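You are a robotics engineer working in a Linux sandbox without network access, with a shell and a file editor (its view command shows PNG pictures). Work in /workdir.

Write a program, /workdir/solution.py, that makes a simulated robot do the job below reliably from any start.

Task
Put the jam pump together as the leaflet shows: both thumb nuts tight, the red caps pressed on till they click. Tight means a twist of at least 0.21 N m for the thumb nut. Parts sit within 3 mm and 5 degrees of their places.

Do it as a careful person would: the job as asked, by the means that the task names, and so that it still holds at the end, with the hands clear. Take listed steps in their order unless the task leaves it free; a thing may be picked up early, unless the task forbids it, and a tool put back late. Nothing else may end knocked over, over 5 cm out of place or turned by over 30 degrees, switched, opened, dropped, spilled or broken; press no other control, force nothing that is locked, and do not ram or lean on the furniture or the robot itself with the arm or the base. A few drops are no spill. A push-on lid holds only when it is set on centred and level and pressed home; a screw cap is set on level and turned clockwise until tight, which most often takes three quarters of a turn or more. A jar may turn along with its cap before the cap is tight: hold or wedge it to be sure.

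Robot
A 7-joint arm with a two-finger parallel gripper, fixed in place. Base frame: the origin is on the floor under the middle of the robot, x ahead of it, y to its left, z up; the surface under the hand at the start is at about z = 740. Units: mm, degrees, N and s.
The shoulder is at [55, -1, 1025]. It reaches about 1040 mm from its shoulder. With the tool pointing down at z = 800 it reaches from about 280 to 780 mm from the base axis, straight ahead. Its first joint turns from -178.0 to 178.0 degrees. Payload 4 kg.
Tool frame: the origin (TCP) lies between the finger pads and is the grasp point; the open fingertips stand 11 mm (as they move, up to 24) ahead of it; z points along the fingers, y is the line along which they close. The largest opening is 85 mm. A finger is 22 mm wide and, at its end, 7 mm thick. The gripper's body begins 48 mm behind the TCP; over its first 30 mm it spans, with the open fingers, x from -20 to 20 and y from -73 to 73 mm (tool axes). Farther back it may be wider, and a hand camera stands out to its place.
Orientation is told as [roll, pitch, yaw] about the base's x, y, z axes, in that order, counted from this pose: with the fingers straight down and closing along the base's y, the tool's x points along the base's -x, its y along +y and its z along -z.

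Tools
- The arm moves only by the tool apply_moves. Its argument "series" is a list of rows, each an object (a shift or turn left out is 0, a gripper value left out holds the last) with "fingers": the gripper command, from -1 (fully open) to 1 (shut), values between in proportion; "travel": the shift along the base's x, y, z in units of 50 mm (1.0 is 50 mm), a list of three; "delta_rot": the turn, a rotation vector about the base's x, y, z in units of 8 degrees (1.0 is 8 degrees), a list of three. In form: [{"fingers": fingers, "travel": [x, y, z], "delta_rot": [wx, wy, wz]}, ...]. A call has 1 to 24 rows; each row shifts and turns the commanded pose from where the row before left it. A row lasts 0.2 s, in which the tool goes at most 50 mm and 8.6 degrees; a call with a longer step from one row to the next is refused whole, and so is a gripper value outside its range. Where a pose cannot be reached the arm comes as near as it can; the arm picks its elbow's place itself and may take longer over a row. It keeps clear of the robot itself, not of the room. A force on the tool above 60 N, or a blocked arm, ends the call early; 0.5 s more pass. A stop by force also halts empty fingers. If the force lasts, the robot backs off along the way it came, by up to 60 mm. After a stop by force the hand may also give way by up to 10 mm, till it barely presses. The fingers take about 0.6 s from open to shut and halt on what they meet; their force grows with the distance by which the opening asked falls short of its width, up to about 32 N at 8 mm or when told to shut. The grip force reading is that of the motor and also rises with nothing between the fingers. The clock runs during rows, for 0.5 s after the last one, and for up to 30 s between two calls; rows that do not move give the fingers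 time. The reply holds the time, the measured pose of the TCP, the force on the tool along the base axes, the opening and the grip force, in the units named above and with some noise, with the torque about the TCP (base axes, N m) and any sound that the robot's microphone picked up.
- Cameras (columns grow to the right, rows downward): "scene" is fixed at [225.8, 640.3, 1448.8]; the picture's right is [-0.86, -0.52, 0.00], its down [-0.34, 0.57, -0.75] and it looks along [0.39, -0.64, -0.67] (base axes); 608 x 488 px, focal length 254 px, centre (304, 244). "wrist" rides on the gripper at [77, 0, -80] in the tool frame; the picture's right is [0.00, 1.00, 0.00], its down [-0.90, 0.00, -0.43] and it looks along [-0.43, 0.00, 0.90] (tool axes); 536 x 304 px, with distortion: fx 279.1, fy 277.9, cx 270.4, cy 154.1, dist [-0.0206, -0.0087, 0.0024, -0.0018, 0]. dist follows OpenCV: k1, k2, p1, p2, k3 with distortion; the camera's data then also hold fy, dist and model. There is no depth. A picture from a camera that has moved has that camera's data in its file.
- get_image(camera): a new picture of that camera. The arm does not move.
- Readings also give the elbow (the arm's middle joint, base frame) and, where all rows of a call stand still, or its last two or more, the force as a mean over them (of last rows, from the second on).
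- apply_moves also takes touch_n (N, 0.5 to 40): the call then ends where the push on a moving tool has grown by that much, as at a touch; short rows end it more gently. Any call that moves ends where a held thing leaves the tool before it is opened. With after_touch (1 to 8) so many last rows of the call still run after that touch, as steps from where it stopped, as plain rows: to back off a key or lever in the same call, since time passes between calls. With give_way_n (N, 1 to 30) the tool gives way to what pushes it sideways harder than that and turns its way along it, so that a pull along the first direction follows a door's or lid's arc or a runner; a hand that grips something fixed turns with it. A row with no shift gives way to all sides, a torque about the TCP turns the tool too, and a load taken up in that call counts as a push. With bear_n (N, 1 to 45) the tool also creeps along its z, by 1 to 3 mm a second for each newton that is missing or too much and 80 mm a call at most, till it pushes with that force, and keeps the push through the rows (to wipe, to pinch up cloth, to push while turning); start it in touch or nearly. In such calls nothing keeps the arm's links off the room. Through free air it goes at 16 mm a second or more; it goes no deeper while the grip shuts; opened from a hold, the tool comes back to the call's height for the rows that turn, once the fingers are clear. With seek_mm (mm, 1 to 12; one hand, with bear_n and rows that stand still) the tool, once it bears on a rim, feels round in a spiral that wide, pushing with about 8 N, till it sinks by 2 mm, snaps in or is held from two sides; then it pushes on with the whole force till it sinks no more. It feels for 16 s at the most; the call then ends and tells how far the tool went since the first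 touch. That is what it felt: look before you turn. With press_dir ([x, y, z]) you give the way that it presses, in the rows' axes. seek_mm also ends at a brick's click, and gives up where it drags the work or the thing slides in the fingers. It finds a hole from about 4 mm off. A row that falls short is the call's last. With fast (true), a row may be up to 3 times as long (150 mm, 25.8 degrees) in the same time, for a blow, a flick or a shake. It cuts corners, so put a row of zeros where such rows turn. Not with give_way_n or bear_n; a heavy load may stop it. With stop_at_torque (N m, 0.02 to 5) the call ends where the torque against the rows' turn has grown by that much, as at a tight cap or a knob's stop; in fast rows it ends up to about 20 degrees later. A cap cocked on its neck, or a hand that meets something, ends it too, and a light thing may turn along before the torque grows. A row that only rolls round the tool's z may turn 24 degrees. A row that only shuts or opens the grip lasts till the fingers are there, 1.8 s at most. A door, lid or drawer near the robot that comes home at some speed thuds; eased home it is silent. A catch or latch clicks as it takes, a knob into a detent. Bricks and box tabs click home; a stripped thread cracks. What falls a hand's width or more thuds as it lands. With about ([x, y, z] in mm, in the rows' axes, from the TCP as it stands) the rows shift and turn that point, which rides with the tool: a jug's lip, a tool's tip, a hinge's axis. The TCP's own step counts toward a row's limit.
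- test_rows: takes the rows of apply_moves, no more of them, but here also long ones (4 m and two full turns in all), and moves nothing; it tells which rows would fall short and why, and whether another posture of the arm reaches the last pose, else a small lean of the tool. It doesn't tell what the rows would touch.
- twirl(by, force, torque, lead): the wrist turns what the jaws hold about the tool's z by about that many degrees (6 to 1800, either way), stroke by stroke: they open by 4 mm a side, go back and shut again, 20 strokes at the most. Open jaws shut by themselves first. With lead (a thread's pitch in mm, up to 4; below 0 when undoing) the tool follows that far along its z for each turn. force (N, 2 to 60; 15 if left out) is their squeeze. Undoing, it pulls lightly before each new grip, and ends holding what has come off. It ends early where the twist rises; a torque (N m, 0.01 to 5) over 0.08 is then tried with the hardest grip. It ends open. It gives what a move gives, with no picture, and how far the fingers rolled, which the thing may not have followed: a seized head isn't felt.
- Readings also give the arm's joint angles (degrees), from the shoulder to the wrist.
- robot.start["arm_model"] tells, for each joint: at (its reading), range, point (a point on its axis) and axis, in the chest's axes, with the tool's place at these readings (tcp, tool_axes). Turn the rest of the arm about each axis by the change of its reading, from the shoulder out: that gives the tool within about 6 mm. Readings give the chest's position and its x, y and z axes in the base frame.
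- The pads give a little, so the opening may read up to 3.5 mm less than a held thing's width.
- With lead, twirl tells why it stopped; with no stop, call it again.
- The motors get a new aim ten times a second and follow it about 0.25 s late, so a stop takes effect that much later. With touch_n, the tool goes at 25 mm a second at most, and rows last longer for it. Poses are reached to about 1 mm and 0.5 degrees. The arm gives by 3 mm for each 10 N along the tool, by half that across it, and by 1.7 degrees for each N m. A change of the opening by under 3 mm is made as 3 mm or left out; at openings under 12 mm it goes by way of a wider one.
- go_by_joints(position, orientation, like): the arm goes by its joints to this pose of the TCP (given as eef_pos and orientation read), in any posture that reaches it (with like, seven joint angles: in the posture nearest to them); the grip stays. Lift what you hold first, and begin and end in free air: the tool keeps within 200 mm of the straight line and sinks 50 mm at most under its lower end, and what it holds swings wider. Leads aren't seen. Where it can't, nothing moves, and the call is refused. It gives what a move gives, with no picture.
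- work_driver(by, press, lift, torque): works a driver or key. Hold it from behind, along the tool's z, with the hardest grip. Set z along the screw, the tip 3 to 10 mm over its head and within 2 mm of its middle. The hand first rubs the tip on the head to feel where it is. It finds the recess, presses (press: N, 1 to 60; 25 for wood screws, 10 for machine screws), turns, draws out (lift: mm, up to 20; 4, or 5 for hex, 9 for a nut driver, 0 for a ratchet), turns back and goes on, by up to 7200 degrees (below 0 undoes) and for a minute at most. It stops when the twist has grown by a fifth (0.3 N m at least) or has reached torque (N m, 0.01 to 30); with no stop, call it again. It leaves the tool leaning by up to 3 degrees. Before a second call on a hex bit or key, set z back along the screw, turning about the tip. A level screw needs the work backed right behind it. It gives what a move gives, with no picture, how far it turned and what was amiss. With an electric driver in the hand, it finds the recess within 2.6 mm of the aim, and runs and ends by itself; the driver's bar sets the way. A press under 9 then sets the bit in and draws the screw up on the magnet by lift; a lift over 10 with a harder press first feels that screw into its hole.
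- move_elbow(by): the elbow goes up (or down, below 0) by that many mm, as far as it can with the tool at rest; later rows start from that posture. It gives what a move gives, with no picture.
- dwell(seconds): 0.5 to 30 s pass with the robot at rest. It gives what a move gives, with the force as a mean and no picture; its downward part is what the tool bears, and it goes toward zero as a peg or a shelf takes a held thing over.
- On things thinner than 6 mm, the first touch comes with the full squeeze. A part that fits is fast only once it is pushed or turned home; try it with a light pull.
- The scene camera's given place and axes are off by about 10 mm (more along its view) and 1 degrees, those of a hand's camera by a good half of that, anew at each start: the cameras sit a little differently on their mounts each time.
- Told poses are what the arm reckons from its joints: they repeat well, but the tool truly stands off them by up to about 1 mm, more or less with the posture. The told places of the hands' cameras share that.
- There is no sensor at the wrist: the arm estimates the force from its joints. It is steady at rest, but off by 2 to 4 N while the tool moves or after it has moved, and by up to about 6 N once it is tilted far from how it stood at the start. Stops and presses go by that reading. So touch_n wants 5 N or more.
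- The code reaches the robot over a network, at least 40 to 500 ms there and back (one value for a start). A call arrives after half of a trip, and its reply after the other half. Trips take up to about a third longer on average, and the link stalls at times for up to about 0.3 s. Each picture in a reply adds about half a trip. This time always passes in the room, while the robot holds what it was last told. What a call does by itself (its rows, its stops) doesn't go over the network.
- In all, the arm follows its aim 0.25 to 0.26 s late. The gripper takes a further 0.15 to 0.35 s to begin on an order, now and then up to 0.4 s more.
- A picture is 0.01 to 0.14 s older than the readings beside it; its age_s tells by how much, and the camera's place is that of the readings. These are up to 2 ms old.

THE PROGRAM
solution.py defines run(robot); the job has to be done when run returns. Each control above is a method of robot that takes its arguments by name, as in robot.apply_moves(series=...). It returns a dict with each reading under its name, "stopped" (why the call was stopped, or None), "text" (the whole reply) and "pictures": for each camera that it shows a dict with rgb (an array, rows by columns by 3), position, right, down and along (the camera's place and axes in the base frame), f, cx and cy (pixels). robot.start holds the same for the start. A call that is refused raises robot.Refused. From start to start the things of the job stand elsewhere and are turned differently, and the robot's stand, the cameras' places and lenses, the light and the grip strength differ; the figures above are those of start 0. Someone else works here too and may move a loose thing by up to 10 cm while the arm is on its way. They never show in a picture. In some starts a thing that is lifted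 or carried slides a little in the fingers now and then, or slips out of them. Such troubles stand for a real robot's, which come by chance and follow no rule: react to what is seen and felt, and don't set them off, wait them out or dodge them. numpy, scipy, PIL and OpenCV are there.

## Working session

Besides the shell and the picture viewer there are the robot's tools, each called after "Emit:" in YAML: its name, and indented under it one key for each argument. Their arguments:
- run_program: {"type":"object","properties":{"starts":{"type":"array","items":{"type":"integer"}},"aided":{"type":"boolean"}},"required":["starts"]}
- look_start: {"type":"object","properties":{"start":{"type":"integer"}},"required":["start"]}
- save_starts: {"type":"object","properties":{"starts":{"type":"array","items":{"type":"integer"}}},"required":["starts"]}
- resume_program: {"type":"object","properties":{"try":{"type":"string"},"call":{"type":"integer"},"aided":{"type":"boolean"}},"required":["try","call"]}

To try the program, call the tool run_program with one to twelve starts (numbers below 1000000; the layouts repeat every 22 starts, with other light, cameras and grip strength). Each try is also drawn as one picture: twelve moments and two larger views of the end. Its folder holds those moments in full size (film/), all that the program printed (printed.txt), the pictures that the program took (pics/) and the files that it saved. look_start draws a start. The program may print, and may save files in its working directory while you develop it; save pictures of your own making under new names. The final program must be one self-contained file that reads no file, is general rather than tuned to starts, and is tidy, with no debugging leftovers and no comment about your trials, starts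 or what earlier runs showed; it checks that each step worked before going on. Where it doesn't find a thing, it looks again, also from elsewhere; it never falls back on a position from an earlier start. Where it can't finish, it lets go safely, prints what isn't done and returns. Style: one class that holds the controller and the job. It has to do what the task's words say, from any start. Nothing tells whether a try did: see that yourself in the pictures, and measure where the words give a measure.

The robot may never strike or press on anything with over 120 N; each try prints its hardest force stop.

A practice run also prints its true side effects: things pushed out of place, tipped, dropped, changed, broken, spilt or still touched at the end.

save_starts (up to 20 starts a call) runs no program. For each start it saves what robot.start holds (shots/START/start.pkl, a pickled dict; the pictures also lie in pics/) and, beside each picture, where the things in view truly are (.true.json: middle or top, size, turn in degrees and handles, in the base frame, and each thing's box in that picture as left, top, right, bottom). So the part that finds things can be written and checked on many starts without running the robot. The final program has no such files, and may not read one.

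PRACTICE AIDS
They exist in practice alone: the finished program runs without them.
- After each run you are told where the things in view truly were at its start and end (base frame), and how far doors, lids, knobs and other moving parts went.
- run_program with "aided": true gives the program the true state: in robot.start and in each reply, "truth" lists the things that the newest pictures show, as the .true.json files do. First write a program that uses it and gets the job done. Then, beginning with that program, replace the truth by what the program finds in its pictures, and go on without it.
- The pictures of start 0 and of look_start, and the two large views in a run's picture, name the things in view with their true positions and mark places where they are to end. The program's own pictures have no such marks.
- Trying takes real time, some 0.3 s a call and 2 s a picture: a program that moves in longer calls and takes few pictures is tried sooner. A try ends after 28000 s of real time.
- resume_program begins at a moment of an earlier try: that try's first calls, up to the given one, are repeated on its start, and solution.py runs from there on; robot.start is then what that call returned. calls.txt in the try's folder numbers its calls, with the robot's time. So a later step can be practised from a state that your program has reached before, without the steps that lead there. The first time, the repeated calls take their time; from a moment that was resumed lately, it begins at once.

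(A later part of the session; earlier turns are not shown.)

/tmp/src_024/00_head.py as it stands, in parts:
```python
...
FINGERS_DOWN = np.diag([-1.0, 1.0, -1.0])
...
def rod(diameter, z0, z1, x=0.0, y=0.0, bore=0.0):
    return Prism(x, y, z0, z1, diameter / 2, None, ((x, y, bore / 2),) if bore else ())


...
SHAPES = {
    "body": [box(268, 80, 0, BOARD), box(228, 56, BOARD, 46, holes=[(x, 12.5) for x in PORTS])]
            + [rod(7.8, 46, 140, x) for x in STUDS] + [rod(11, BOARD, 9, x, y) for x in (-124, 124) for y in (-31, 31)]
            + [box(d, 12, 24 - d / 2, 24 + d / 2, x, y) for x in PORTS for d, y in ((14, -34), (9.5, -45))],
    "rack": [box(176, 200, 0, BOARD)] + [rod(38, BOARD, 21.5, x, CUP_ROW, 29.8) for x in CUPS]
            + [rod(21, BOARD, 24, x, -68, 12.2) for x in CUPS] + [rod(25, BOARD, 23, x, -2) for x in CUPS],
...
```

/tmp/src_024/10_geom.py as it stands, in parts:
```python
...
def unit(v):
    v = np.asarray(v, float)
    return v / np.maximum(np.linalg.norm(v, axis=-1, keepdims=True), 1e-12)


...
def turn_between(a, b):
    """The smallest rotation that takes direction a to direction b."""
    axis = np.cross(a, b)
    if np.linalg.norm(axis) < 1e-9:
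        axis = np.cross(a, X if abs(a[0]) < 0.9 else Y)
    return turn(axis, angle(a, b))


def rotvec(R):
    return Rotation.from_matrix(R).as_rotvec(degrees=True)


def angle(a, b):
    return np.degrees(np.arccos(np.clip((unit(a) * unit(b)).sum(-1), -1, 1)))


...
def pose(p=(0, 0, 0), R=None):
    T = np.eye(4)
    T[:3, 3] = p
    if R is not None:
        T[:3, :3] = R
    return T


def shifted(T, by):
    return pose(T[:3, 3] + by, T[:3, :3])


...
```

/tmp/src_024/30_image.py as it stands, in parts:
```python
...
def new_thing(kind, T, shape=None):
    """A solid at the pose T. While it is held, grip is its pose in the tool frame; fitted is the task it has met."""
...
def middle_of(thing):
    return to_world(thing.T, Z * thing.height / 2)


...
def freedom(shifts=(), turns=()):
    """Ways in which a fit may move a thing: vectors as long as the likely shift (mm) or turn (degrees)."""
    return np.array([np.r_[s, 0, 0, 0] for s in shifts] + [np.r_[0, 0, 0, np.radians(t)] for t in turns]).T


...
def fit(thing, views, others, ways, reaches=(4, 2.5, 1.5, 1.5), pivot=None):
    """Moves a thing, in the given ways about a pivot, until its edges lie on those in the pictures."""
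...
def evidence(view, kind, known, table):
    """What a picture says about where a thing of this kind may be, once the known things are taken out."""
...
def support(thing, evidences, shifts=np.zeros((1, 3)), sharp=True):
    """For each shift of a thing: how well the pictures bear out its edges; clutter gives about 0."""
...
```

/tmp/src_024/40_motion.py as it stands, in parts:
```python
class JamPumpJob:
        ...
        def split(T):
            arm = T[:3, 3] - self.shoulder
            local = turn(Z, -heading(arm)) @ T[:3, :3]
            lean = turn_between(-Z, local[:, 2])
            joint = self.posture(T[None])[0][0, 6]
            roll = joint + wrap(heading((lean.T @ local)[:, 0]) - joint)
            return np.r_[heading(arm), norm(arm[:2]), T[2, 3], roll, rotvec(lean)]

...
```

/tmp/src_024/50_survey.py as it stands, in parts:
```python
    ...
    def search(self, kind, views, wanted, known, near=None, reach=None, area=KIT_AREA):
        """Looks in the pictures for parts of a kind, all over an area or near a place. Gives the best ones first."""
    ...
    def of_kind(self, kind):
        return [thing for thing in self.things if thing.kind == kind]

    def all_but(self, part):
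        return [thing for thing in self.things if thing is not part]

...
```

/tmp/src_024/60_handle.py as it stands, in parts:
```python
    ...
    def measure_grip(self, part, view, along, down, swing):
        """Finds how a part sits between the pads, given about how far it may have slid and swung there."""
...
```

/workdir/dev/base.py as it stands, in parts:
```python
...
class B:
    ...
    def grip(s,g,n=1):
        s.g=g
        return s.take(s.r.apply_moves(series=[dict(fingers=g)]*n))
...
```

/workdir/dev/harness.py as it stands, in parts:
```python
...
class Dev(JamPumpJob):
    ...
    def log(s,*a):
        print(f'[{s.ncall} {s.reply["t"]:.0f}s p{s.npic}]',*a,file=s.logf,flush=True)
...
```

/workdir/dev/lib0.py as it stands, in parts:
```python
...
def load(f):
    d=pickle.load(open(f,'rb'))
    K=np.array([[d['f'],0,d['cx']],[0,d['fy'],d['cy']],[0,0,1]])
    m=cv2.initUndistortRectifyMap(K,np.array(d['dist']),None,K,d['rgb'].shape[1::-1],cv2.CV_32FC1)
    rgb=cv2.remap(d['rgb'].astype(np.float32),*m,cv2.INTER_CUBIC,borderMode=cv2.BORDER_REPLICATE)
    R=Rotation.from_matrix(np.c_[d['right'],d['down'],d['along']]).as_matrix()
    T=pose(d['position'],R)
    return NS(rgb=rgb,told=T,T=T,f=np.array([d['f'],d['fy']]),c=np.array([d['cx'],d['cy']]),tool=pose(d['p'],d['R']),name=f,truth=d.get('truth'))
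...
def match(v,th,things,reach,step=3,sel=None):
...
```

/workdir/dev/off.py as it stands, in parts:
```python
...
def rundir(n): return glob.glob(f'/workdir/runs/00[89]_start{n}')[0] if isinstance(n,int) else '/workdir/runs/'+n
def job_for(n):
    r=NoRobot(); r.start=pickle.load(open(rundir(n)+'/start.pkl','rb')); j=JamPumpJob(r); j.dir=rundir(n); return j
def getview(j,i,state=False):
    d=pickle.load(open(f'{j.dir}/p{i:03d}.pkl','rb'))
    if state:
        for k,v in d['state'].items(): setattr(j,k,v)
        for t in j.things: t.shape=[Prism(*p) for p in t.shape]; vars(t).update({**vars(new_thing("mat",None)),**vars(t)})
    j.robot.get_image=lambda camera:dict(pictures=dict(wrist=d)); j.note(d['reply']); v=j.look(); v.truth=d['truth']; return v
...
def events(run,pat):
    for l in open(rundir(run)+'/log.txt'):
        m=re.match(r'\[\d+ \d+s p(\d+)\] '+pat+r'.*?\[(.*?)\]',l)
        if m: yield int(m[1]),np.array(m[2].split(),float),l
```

View /tmp/a.png

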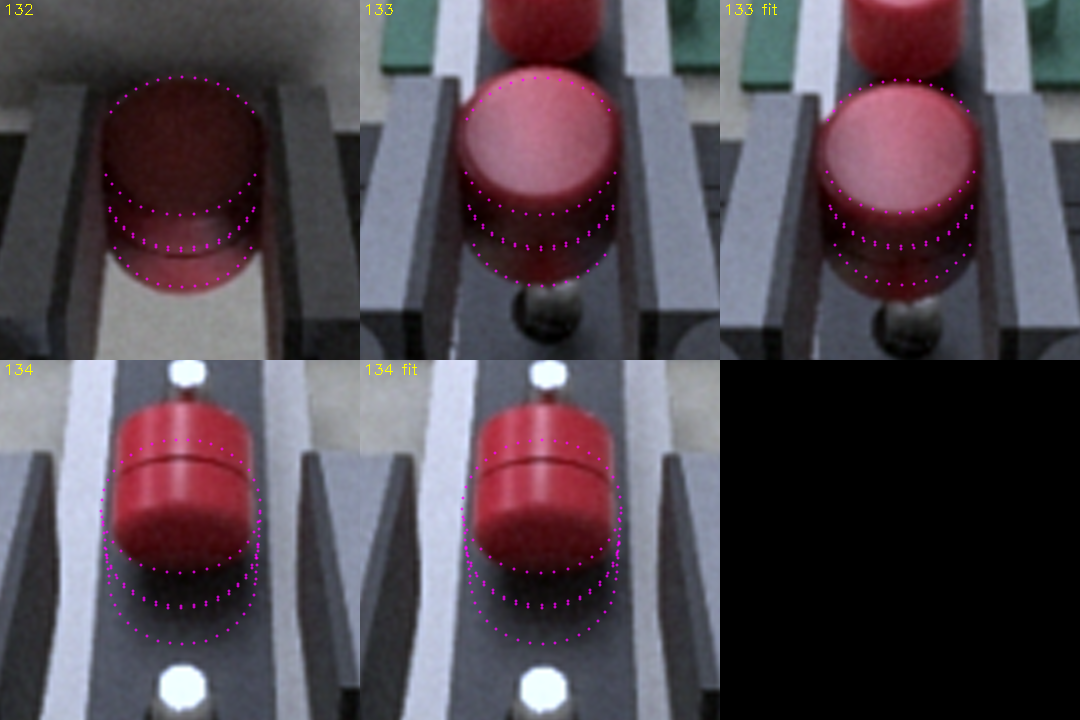

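```bash
cd /workdir && cat dev/insp.py dev/pi.sh; cat > dev/cap.py <<'EOF'
# in-hand fits vs truth, error along the level direction in the pad plane and z, by pitch.  args: kind code
exec(open('/workdir/dev/off.py').read())
kind=sys.argv[1]; exec(sys.argv[2]); R=[]
for run in sorted(r.split('/')[-1] for r in glob.glob('/workdir/runs/01[6-9]_*')+glob.glob('/workdir/runs/020*')):
    j=None
    for l in open(rundir(run)+'/log.txt'):
        m=re.match(r'\[\d+ \d+s p(\d+)\] GRIP (\d) .*ERR',l)
        if not m: continue
        j=j or job_for(run); i=int(m[1])-1
        if m[2]=='0': i0=i; continue
        d=pickle.load(open(f'{j.dir}/p{i:03d}.pkl','rb'))
        if d['state']['held'].kind!=kind: continue
        v=getview(j,i,True); p=j.held; p.shape=SHAPES[kind]
        p.T=j.tool@p.grip; t=min([t for t in v.truth if t['name']==p.kind],key=lambda t:norm(t['centre']-middle_of(p)))
        lev=unit(np.cross(j.tool[:3,1],Z)); pitch=rotvec(FINGERS_DOWN@p.grip[:3,:3].T)[1]
        if norm(middle_of(p)-t['centre'])>8 or p.T[2,2]<.9: continue
        rng=np.random.default_rng(i); p.T=shifted(p.T,t['centre']-middle_of(p)+lev*rng.normal()*0.7); p.grip=inv(j.tool)@p.T
        j.measure_grip(p,v,2,0,0); e0=middle_of(p)-t['centre']
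        j.measure_grip(p,v,.5,2.5,0); e=middle_of(p)-t['centre']
        R.append((angle(j.tool[:3,2],-Z)*np.sign(j.tool[2,0]),e0@lev,e@lev,e[2],support(p,[evidence(v,kind,[],j.table)])[0]))
R=np.array(R)
for a,b in ((-100,-15),(-15,15),(15,45),(45,100)):
    r=R[(R[:,0]>=a)&(R[:,0]<b)]
    if len(r): print((a,b),len(r),'mean',r[:,1:].mean(0),'sd',r[:,1:].std(0))
EOF
export OMP_NUM_THREADS=1; (python3 dev/cap.py "rod cap" pass > /tmp/o0 2>&1 & python3 dev/cap.py "rod cap" "SHAPES['rod cap']=[rod(17.9,0.3,14.7),rod(8.2,0,1),rod(17.9,8,8.6),rod(15.4,14.7,16.1)]" > /tmp/o1 2>&1; wait; cat /tmp/o0; echo; cat /tmp/o1)
```

```text
# regression of inspect() on recorded close looks: insp.py kindprefix part/of [patch]
exec(open('/workdir/dev/off.py').read())
if len(sys.argv)>3: exec(sys.argv[3])
def cases(pref):
    for d in sorted(glob.glob('/workdir/runs/01[3-9]*')+glob.glob('/workdir/runs/0[2-9]*')):
        if d.endswith('014_start2'): continue
        for l in open(d+'/log.txt'):
            m=re.match(r'\[\d+ \d+s p(\d+)\] INSPECT (\w+) ('+pref+r').*?\[(.*?)\].*ERR \[(.*?)\] tilt (\d+)',l)
            if m and norm(np.array(m[5].split(),float))<14: yield d.split('/')[-1],int(m[1]),[k for k in CLEARLY if k.startswith(m[3])][0],np.array(m[4].split(),float)-np.array(m[5].split(),float),int(m[6])
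a,b=map(int,sys.argv[2].split('/')); C=list(cases(sys.argv[1])); odd=[c for c in C if c[4]>8]; C=odd+[c for c in C if c[4]<=8][::3]
for run,i,kind,c,tilt in C[a::b]:
    j=job_for(run); V=[getview(j,i-1,True),getview(j,i-2)]
    part=min(j.of_kind(kind),key=lambda p:norm(middle_of(p)-c)); O=j.all_but(part); t=time.time()
    F=j.search(kind,V,1,O,c+(3,-2,0),22)
    print(run[1:3]+run[9:],i,kind[:5],tilt,'->',*[f'{angle(p.T[:3,2],Z):.0f}/{heading(p.T[:3,2]):.0f} e{(middle_of(p)-c).round(1)} q{p.quality:.2f}{"fL"[p.level]}' for p in F[:1]],f'{time.time()-t:.0f}s',flush=True)
#!/bin/bash
export OMP_NUM_THREADS=1 OPENBLAS_NUM_THREADS=1
cd /workdir; python3 dev/insp.py "$1" 0/2 "${2:-pass}" > /tmp/o0 2>&1 & python3 dev/insp.py "$1" 1/2 "${2:-pass}" > /tmp/o1 2>&1; wait; cat /tmp/o0 /tmp/o1 | sed 's/  */ /g; s/\[ /[/' | sort -k3,3 -k4,4nr -k1,2 | paste - -
(-100, -15) 6 mean [-0.67 -0.67 -0.03 -0.01] sd [3.47 3.47 0.08 0.26]
(-15, 15) 59 mean [-0.48 -0.36 -0.32 -0.1 ] sd [0.68 0.69 1.14 0.07]
(15, 45) 6 mean [-0.27 -0.25 -0.55 -0.02] sd [0.33 0.34 1.09 0.1 ]
(45, 100) 3 mean [ 0.33 -0.17 -0.72 -0.02] sd [0.86 0.85 0.59 0.05]

(-100, -15) 6 mean [ 0.05  0.28 -0.11 -0.  ] sd [0.91 0.71 0.29 0.24]
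(-15, 15) 59 mean [ 0.5   0.6   0.02 -0.17] sd [0.76 0.81 0.33 0.08]
(15, 45) 6 mean [ 0.41  0.44 -0.45 -0.11] sd [0.64 0.66 0.76 0.11]
(45, 100) 3 mean [-0.28 -0.8  -0.69 -0.01] sd [0.81 1.12 0.48 0.04]
```

```bash
cd /workdir && export OMP_NUM_THREADS=1; t(){ python3 dev/cap.py "rod cap" "SHAPES['rod cap']=$1" | sed "1i $1"; }; (t "[rod(17.9,0.3,15.1),rod(8.2,0,1),rod(17.9,8,8.6),rod(16.2,15.1,16.1)]" >/tmp/o0 & t "[rod(17.9,0.3,15.5),rod(8.2,0,1),rod(17.9,8,8.6),rod(16.2,15.5,16.1)]" > /tmp/o1; wait; cat /tmp/o0 /tmp/o1;  t "[rod(17.9,0.3,15.1),rod(8.2,0,1),rod(17.9,8.6,9.2),rod(16.2,15.1,16.1)]" >/tmp/o0 & t "[rod(17.9,0.3,16.1),rod(8.2,0,1),rod(17.9,7.8,8.4)]" > /tmp/o1; wait; cat /tmp/o0 /tmp/o1; python3 dev/cap.py "thumb nut" pass >/tmp/o0 &  python3 dev/cap.py "check valve" pass > /tmp/o1; wait; cat /tmp/o0 /tmp/o1); grep -h "PLAN rod cap" runs/02[235]_*/log.txt | grep -o 'pitch [-0-9]*' | sort | uniq -c | sort -k3,3n | tr '\n' ' '
```

```text
[rod(17.9,0.3,15.1),rod(8.2,0,1),rod(17.9,8,8.6),rod(16.2,15.1,16.1)]
(-100, -15) 6 mean [ 0.05  0.52 -0.19  0.02] sd [0.86 0.96 0.5  0.27]
(-15, 15) 59 mean [ 0.41  0.59 -0.15 -0.15] sd [0.73 0.78 0.39 0.08]
(15, 45) 6 mean [ 0.03  0.12 -0.23 -0.12] sd [0.7  0.8  0.48 0.15]
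(45, 100) 3 mean [-0.17 -0.33 -0.27  0.02] sd [0.9  1.11 0.47 0.1 ]
[rod(17.9,0.3,15.5),rod(8.2,0,1),rod(17.9,8,8.6),rod(16.2,15.5,16.1)]
(-100, -15) 6 mean [ 0.33  0.57 -0.33 -0.02] sd [0.87 0.85 0.55 0.26]
(-15, 15) 59 mean [ 0.32  0.5  -0.2  -0.09] sd [0.73 0.87 0.52 0.1 ]
(15, 45) 6 mean [-0.09  0.27 -0.86 -0.11] sd [0.65 1.11 1.1  0.15]
(45, 100) 3 mean [-0.04 -0.87 -1.4   0.02] sd [0.9  1.06 0.69 0.06]
[rod(17.9,0.3,15.1),rod(8.2,0,1),rod(17.9,8.6,9.2),rod(16.2,15.1,16.1)]
(-100, -15) 6 mean [ 1.45  1.52 -0.75  0.06] sd [2.76 2.77 1.65 0.26]
(-15, 15) 59 mean [ 0.41  0.54 -0.1  -0.16] sd [0.74 0.79 0.35 0.08]
(15, 45) 6 mean [ 0.17  0.21 -0.11 -0.11] sd [0.71 0.73 0.37 0.12]
(45, 100) 3 mean [-0.17 -0.34 -0.33  0.01] sd [0.9  1.1  0.42 0.08]
[rod(17.9,0.3,16.1),rod(8.2,0,1),rod(17.9,7.8,8.4)]
(-100, -15) 6 mean [-0.57 -0.57 -0.11 -0.06] sd [3.1  3.1  0.17 0.22]
(-15, 15) 59 mean [-0.49 -0.27 -0.5  -0.07] sd [0.68 0.75 1.5  0.08]
(15, 45) 6 mean [-0.32 -0.3  -0.12 -0.01] sd [0.46 0.46 0.5  0.1 ]
(45, 100) 3 mean [ 0.33 -0.31 -0.91  0.01] sd [0.86 1.06 0.62 0.03]
(-100, -15) 4 mean [ 3.18  3.3  -0.25  0.  ] sd [3.34 3.18 0.35 0.04]
(-15, 15) 28 mean [-0.13  0.25 -0.59  0.13] sd [0.82 0.84 0.63 0.06]
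(-100, -15) 8 mean [0.66 0.66 0.33 0.03] sd [1.42 1.42 0.4  0.11]
(-15, 15) 91 mean [-0.22 -0.16 -0.1   0.02] sd [0.81 0.8  0.24 0.07]
(15, 45) 9 mean [-0.38 -0.4   0.07  0.11] sd [0.58 0.59 0.14 0.03]
(45, 100) 2 mean [-0.16 -0.16  0.    0.13] sd [0.42 0.41 0.04 0.04]
      1 pitch -100       3 pitch -30       5 pitch -20      11 pitch -10      95 pitch 0       7 pitch 10       4 pitch 20       4 pitch 30       1 pitch 50       3 pitch 70       1 pitch 90       3 pitch 150 
```

```bash
cd /workdir && dev/pi.sh rod > /tmp/pa; dev/pi.sh rod "SHAPES['rod cap']=[rod(17.9,0.3,15.1),rod(8.2,0,1),rod(17.9,8,8.6),rod(16.2,15.1,16.1)]" > /tmp/pb; paste <(tr '\t' '\n' < /tmp/pa | sed 's/rod c //; s/ [0-9]*s$//') <(tr '\t' '\n' < /tmp/pb | sed 's/.*->//; s/ [0-9]*s$//')
```

```text
137 11 0 -> 0/0 e[0.6 -0.2 -0.3] q0.40L	 0/0 e[0.9 -0.1 -0.3] q0.59L
140 130 0 -> 0/0 e[0.3 0. -0.1] q0.45L	 0/0 e[0.1 -0.1 -0.1] q0.62L
1410 133 0 -> 0/0 e[0.7 0. -0.1] q0.44L	 3/-160 e[0.9 0.2 0.7] q0.62f
1410 144 0 -> 0/0 e[0.5 -0. -0.1] q0.52L	 3/-156 e[0.7 0.1 0.9] q0.66f
1410 150 0 -> 0/0 e[1.2 -0.1 -0.1] q0.42L	 4/-170 e[1.4 0.1 0.5] q0.62f
1410 156 0 -> 0/0 e[1.1 -0.1 -0.1] q0.45L	 4/-174 e[1.2 0.2 1.2] q0.62f
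1618 134 0 -> 0/0 e[-0.5 -0.1 -0.2] q0.50L	 1/0 e[-0.6 -0. 1. ] q0.66f
1618 141 180 -> 180/-0 e[0.3 -0. -0.2] q0.75L	 180/-0 e[0.3 -0. -0.2] q0.79L
1618 146 88 -> 90/-136 e[-0.1 0.7 -0.3] q0.47L	 90/-136 e[-0.4 0.4 -0.3] q0.55L
1618 149 88 -> 90/-136 e[0.1 0.9 -0.3] q0.40L	 90/-136 e[-0.2 0.6 -0.3] q0.48L
1618 162 88 -> 90/-154 e[0.5 0.1 -0.3] q0.45L	 90/-151 e[0.2 -0.1 -0.3] q0.50L
162 128 0 -> 0/0 e[-0.5 0.3 -0.6] q0.57L	 0/0 e[-0.6 -0. -0.6] q0.66L
1621 157 0 -> 0/0 e[0.1 -0.4 0.1] q0.57L	 0/0 e[0.5 -0.4 0.1] q0.69L
1718 39 180 -> 178/-62 e[-0.4 0.6 0.5] q0.72f	 178/-65 e[-0.4 0.6 0.4] q0.74f
1718 44 180 -> 180/0 e[0.3 0.3 -0.4] q0.78L	 180/0 e[0.2 0.3 -0.4] q0.79L
1718 49 97 -> 98/61 e[-0.7 -0.5 -0.2] q0.52f	 95/61 e[-0.5 -0. -0. ] q0.53f
1718 55 0 -> 0/0 e[-0. 0. -0.4] q0.52L	 0/0 e[0.2 0.1 -0.4] q0.65L
172 35 180 -> 180/0 e[-0.1 -0.6 -0.6] q0.89L	 180/0 e[-0.2 -0.6 -0.6] q0.91L
174 36 0 -> 0/0 e[-0.4 -0. -0.4] q0.50L	 0/0 e[-0.3 -0. -0.4] q0.71L
174 43 88 -> 90/17 e[-0.3 -0. -0.5] q0.40L	 90/17 e[-0.1 -0. -0.5] q0.43L
177 40 180 -> 170/51 e[0.8 2.1 1.5] q0.47f	 174/136 e[-0.2 1.6 1. ] q0.63f
177 42 180 -> 154/26 e[3.6 3.3 0.3] q0.42f	 172/132 e[-0.6 1.9 1.3] q0.47f
177 44 0 -> 0/0 e[-0.4 -0.3 -0.3] q0.53L	 2/-178 e[-0.4 0. 0.8] q0.74f
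1810 133 0 -> 0/0 e[0.6 -0.1 -0.1] q0.55L	 0/0 e[0.9 -0.2 -0.1] q0.71L
1829 130 0 -> 1/-64 e[0. 0. 1.5] q0.44f	 2/-16 e[0.3 0. 1.9] q0.62f
1833 137 0 -> 0/0 e[0.3 -0.6 0. ] q0.58L	 2/12 e[0.4 -0.5 0.7] q0.72f
1839 123 0 -> 0/0 e[-0.4 -0.2 -0.2] q0.56L	 1/-175 e[-0.5 -0.2 0.9] q0.62f
1841 141 23 -> 24/138 e[0.8 -0.4 -0.2] q0.49f	 23/124 e[0.3 -0.1 0.9] q0.75f
1841 148 97 -> 94/-43 e[0.1 0.1 0.9] q0.61f	 94/-43 e[0.4 -0.1 1. ] q0.62f
1841 153 90 -> 91/-6 e[0.3 0.3 0.4] q0.69f	 90/-5 e[0.8 0.3 -0.1] q0.75L
1841 160 23 -> 23/136 e[0.6 -0.7 0.8] q0.61f	 20/125 e[0.2 -0.9 1. ] q0.77f
1848 128 0 -> 0/0 e[1. 0.3 -0.1] q0.63L	 0/0 e[1.1 0. -0.1] q0.79L
185 142 0 -> 0/0 e[-0.8 0.5 -0.7] q0.53L	 0/0 e[-0.7 0.1 -0.7] q0.74L
1867 132 0 -> 0/0 e[0.2 -0.1 -0.1] q0.61L	 0/0 e[-0. -0.1 -0.1] q0.66L
1928 134 0 -> 1/-60 e[0.9 -0. -0.7] q0.51f	 0/0 e[1. -0.2 0.1] q0.71L
1930 159 0 -> 0/0 e[-0.5 0.5 0.2] q0.59L	 2/-59 e[-0.6 0.4 0.9] q0.77f
1934 118 0 -> 0/0 e[0.1 0.4 0. ] q0.55L	 3/24 e[0.3 0.2 0.8] q0.68f
1935 138 0 -> 0/0 e[-0.2 -0.8 -0.1] q0.56L	 0/0 e[-0.3 -0.5 -0.1] q0.66L
1937 141 0 -> 0/0 e[-0.2 0.4 -0.3] q0.57L	 1/-102 e[-0.3 0.4 0.5] q0.73f
1938 130 0 -> 0/0 e[-0.1 -0.2 0. ] q0.53L	 1/-150 e[-0.2 -0.1 0.9] q0.63f
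1940 119 0 -> 0/0 e[-1. -0.3 0.2] q0.57L	 3/28 e[-1. -0.3 1.3] q0.76f
1940 126 180 -> 178/-31 e[-0.3 -0. 1.3] q0.86f	 180/-0 e[-0.2 -0.1 0.2] q0.88L
1940 131 88 -> 89/-137 e[-0.2 0.6 0.7] q0.68f	 88/-137 e[-0.7 0.2 0.7] q0.76f
1942 123 0 -> 0/0 e[0.8 -0.2 -0.1] q0.54L	 3/10 e[0.8 -0.3 0.6] q0.78f
1943 138 0 -> 1/-81 e[0.2 0. -0.7] q0.53f	 0/0 e[-0. -0.1 -0.1] q0.68L
2129 11 0 -> 0/0 e[0.5 -0.2 0.5] q0.36L	 1/85 e[0.6 -0.1 1.3] q0.57f
```

```bash
cd /workdir && cat > /tmp/t.py <<'EOF'
exec(open('/workdir/dev/off.py').read())
C=[]
for run in sorted(r.split('/')[-1] for r in glob.glob('/workdir/runs/02[235]_*')):
    for i,c,l in events(run,'INSPECT True rod cap'):
        ax=float(re.search(r'ax([\d.]+)',l)[1])
        if ax<6 and i%3 or 8<ax<80 or 100<ax<172: continue
        j=job_for(run); V=[getview(j,i-1,True),getview(j,i-2)]
        part=min(j.of_kind('rod cap'),key=lambda p:norm(middle_of(p)-c)); O=j.all_but(part)
        F=j.search('rod cap',V,1,O,c,8)[0]
        a=F.T[:3,2]; want=Z if ax<45 else -Z if ax>135 else unit(a*(1,1,0))
        m=middle_of(F); F.T=pose(m,turn_between(a,want))@pose(-m)@F.T
        C.append((F.T,V,[evidence(v,'rod cap',O,j.table) for v in V],O,round(ax/90)))
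print(len(C),np.bincount([c[4] for c in C]))
W=freedom((5*X,5*Y,.3*Z),(5*Z,))
def sc(p):
    zs,d,zt,g,D=p; SHAPES['rod cap']=[rod(D,0.3,zs),rod(8.2,0,1),rod(D,g,g+.6),rod(d,zs,zt)]; Q=[]
    for T,V,E,O,k in C:
        t=new_thing('rod cap',T); fit(t,V,[],W,(2,1.5)); Q.append(support(t,E)[0])
    return np.mean(Q)
p=np.array([15.1,16.2,16.1,8,17.9]); b=sc(p); print(p,b)
for st in (.6,.3,.3):
    for k in range(5):
        for s in (1,-1):
            while True:
                q=p.copy(); q[k]+=s*st; v=sc(q)
                if v<=b: break
                p,b=q,v
    print(p,b,flush=True)
EOF
time python3 /tmp/t.py
```

```text
42 [31  8  3]
[15.1 16.2 16.1  8.  17.9] 0.5978561204899665
[16.3 18.  16.1  8.  17.9] 0.8305547166958258
[16.3 18.  16.1  8.  17.9] 0.8305547166958258
[16.3 18.  16.1  8.  17.9] 0.8305547166958258
real	1m23.480s
user	1m29.526s
sys	0m1.177s
```

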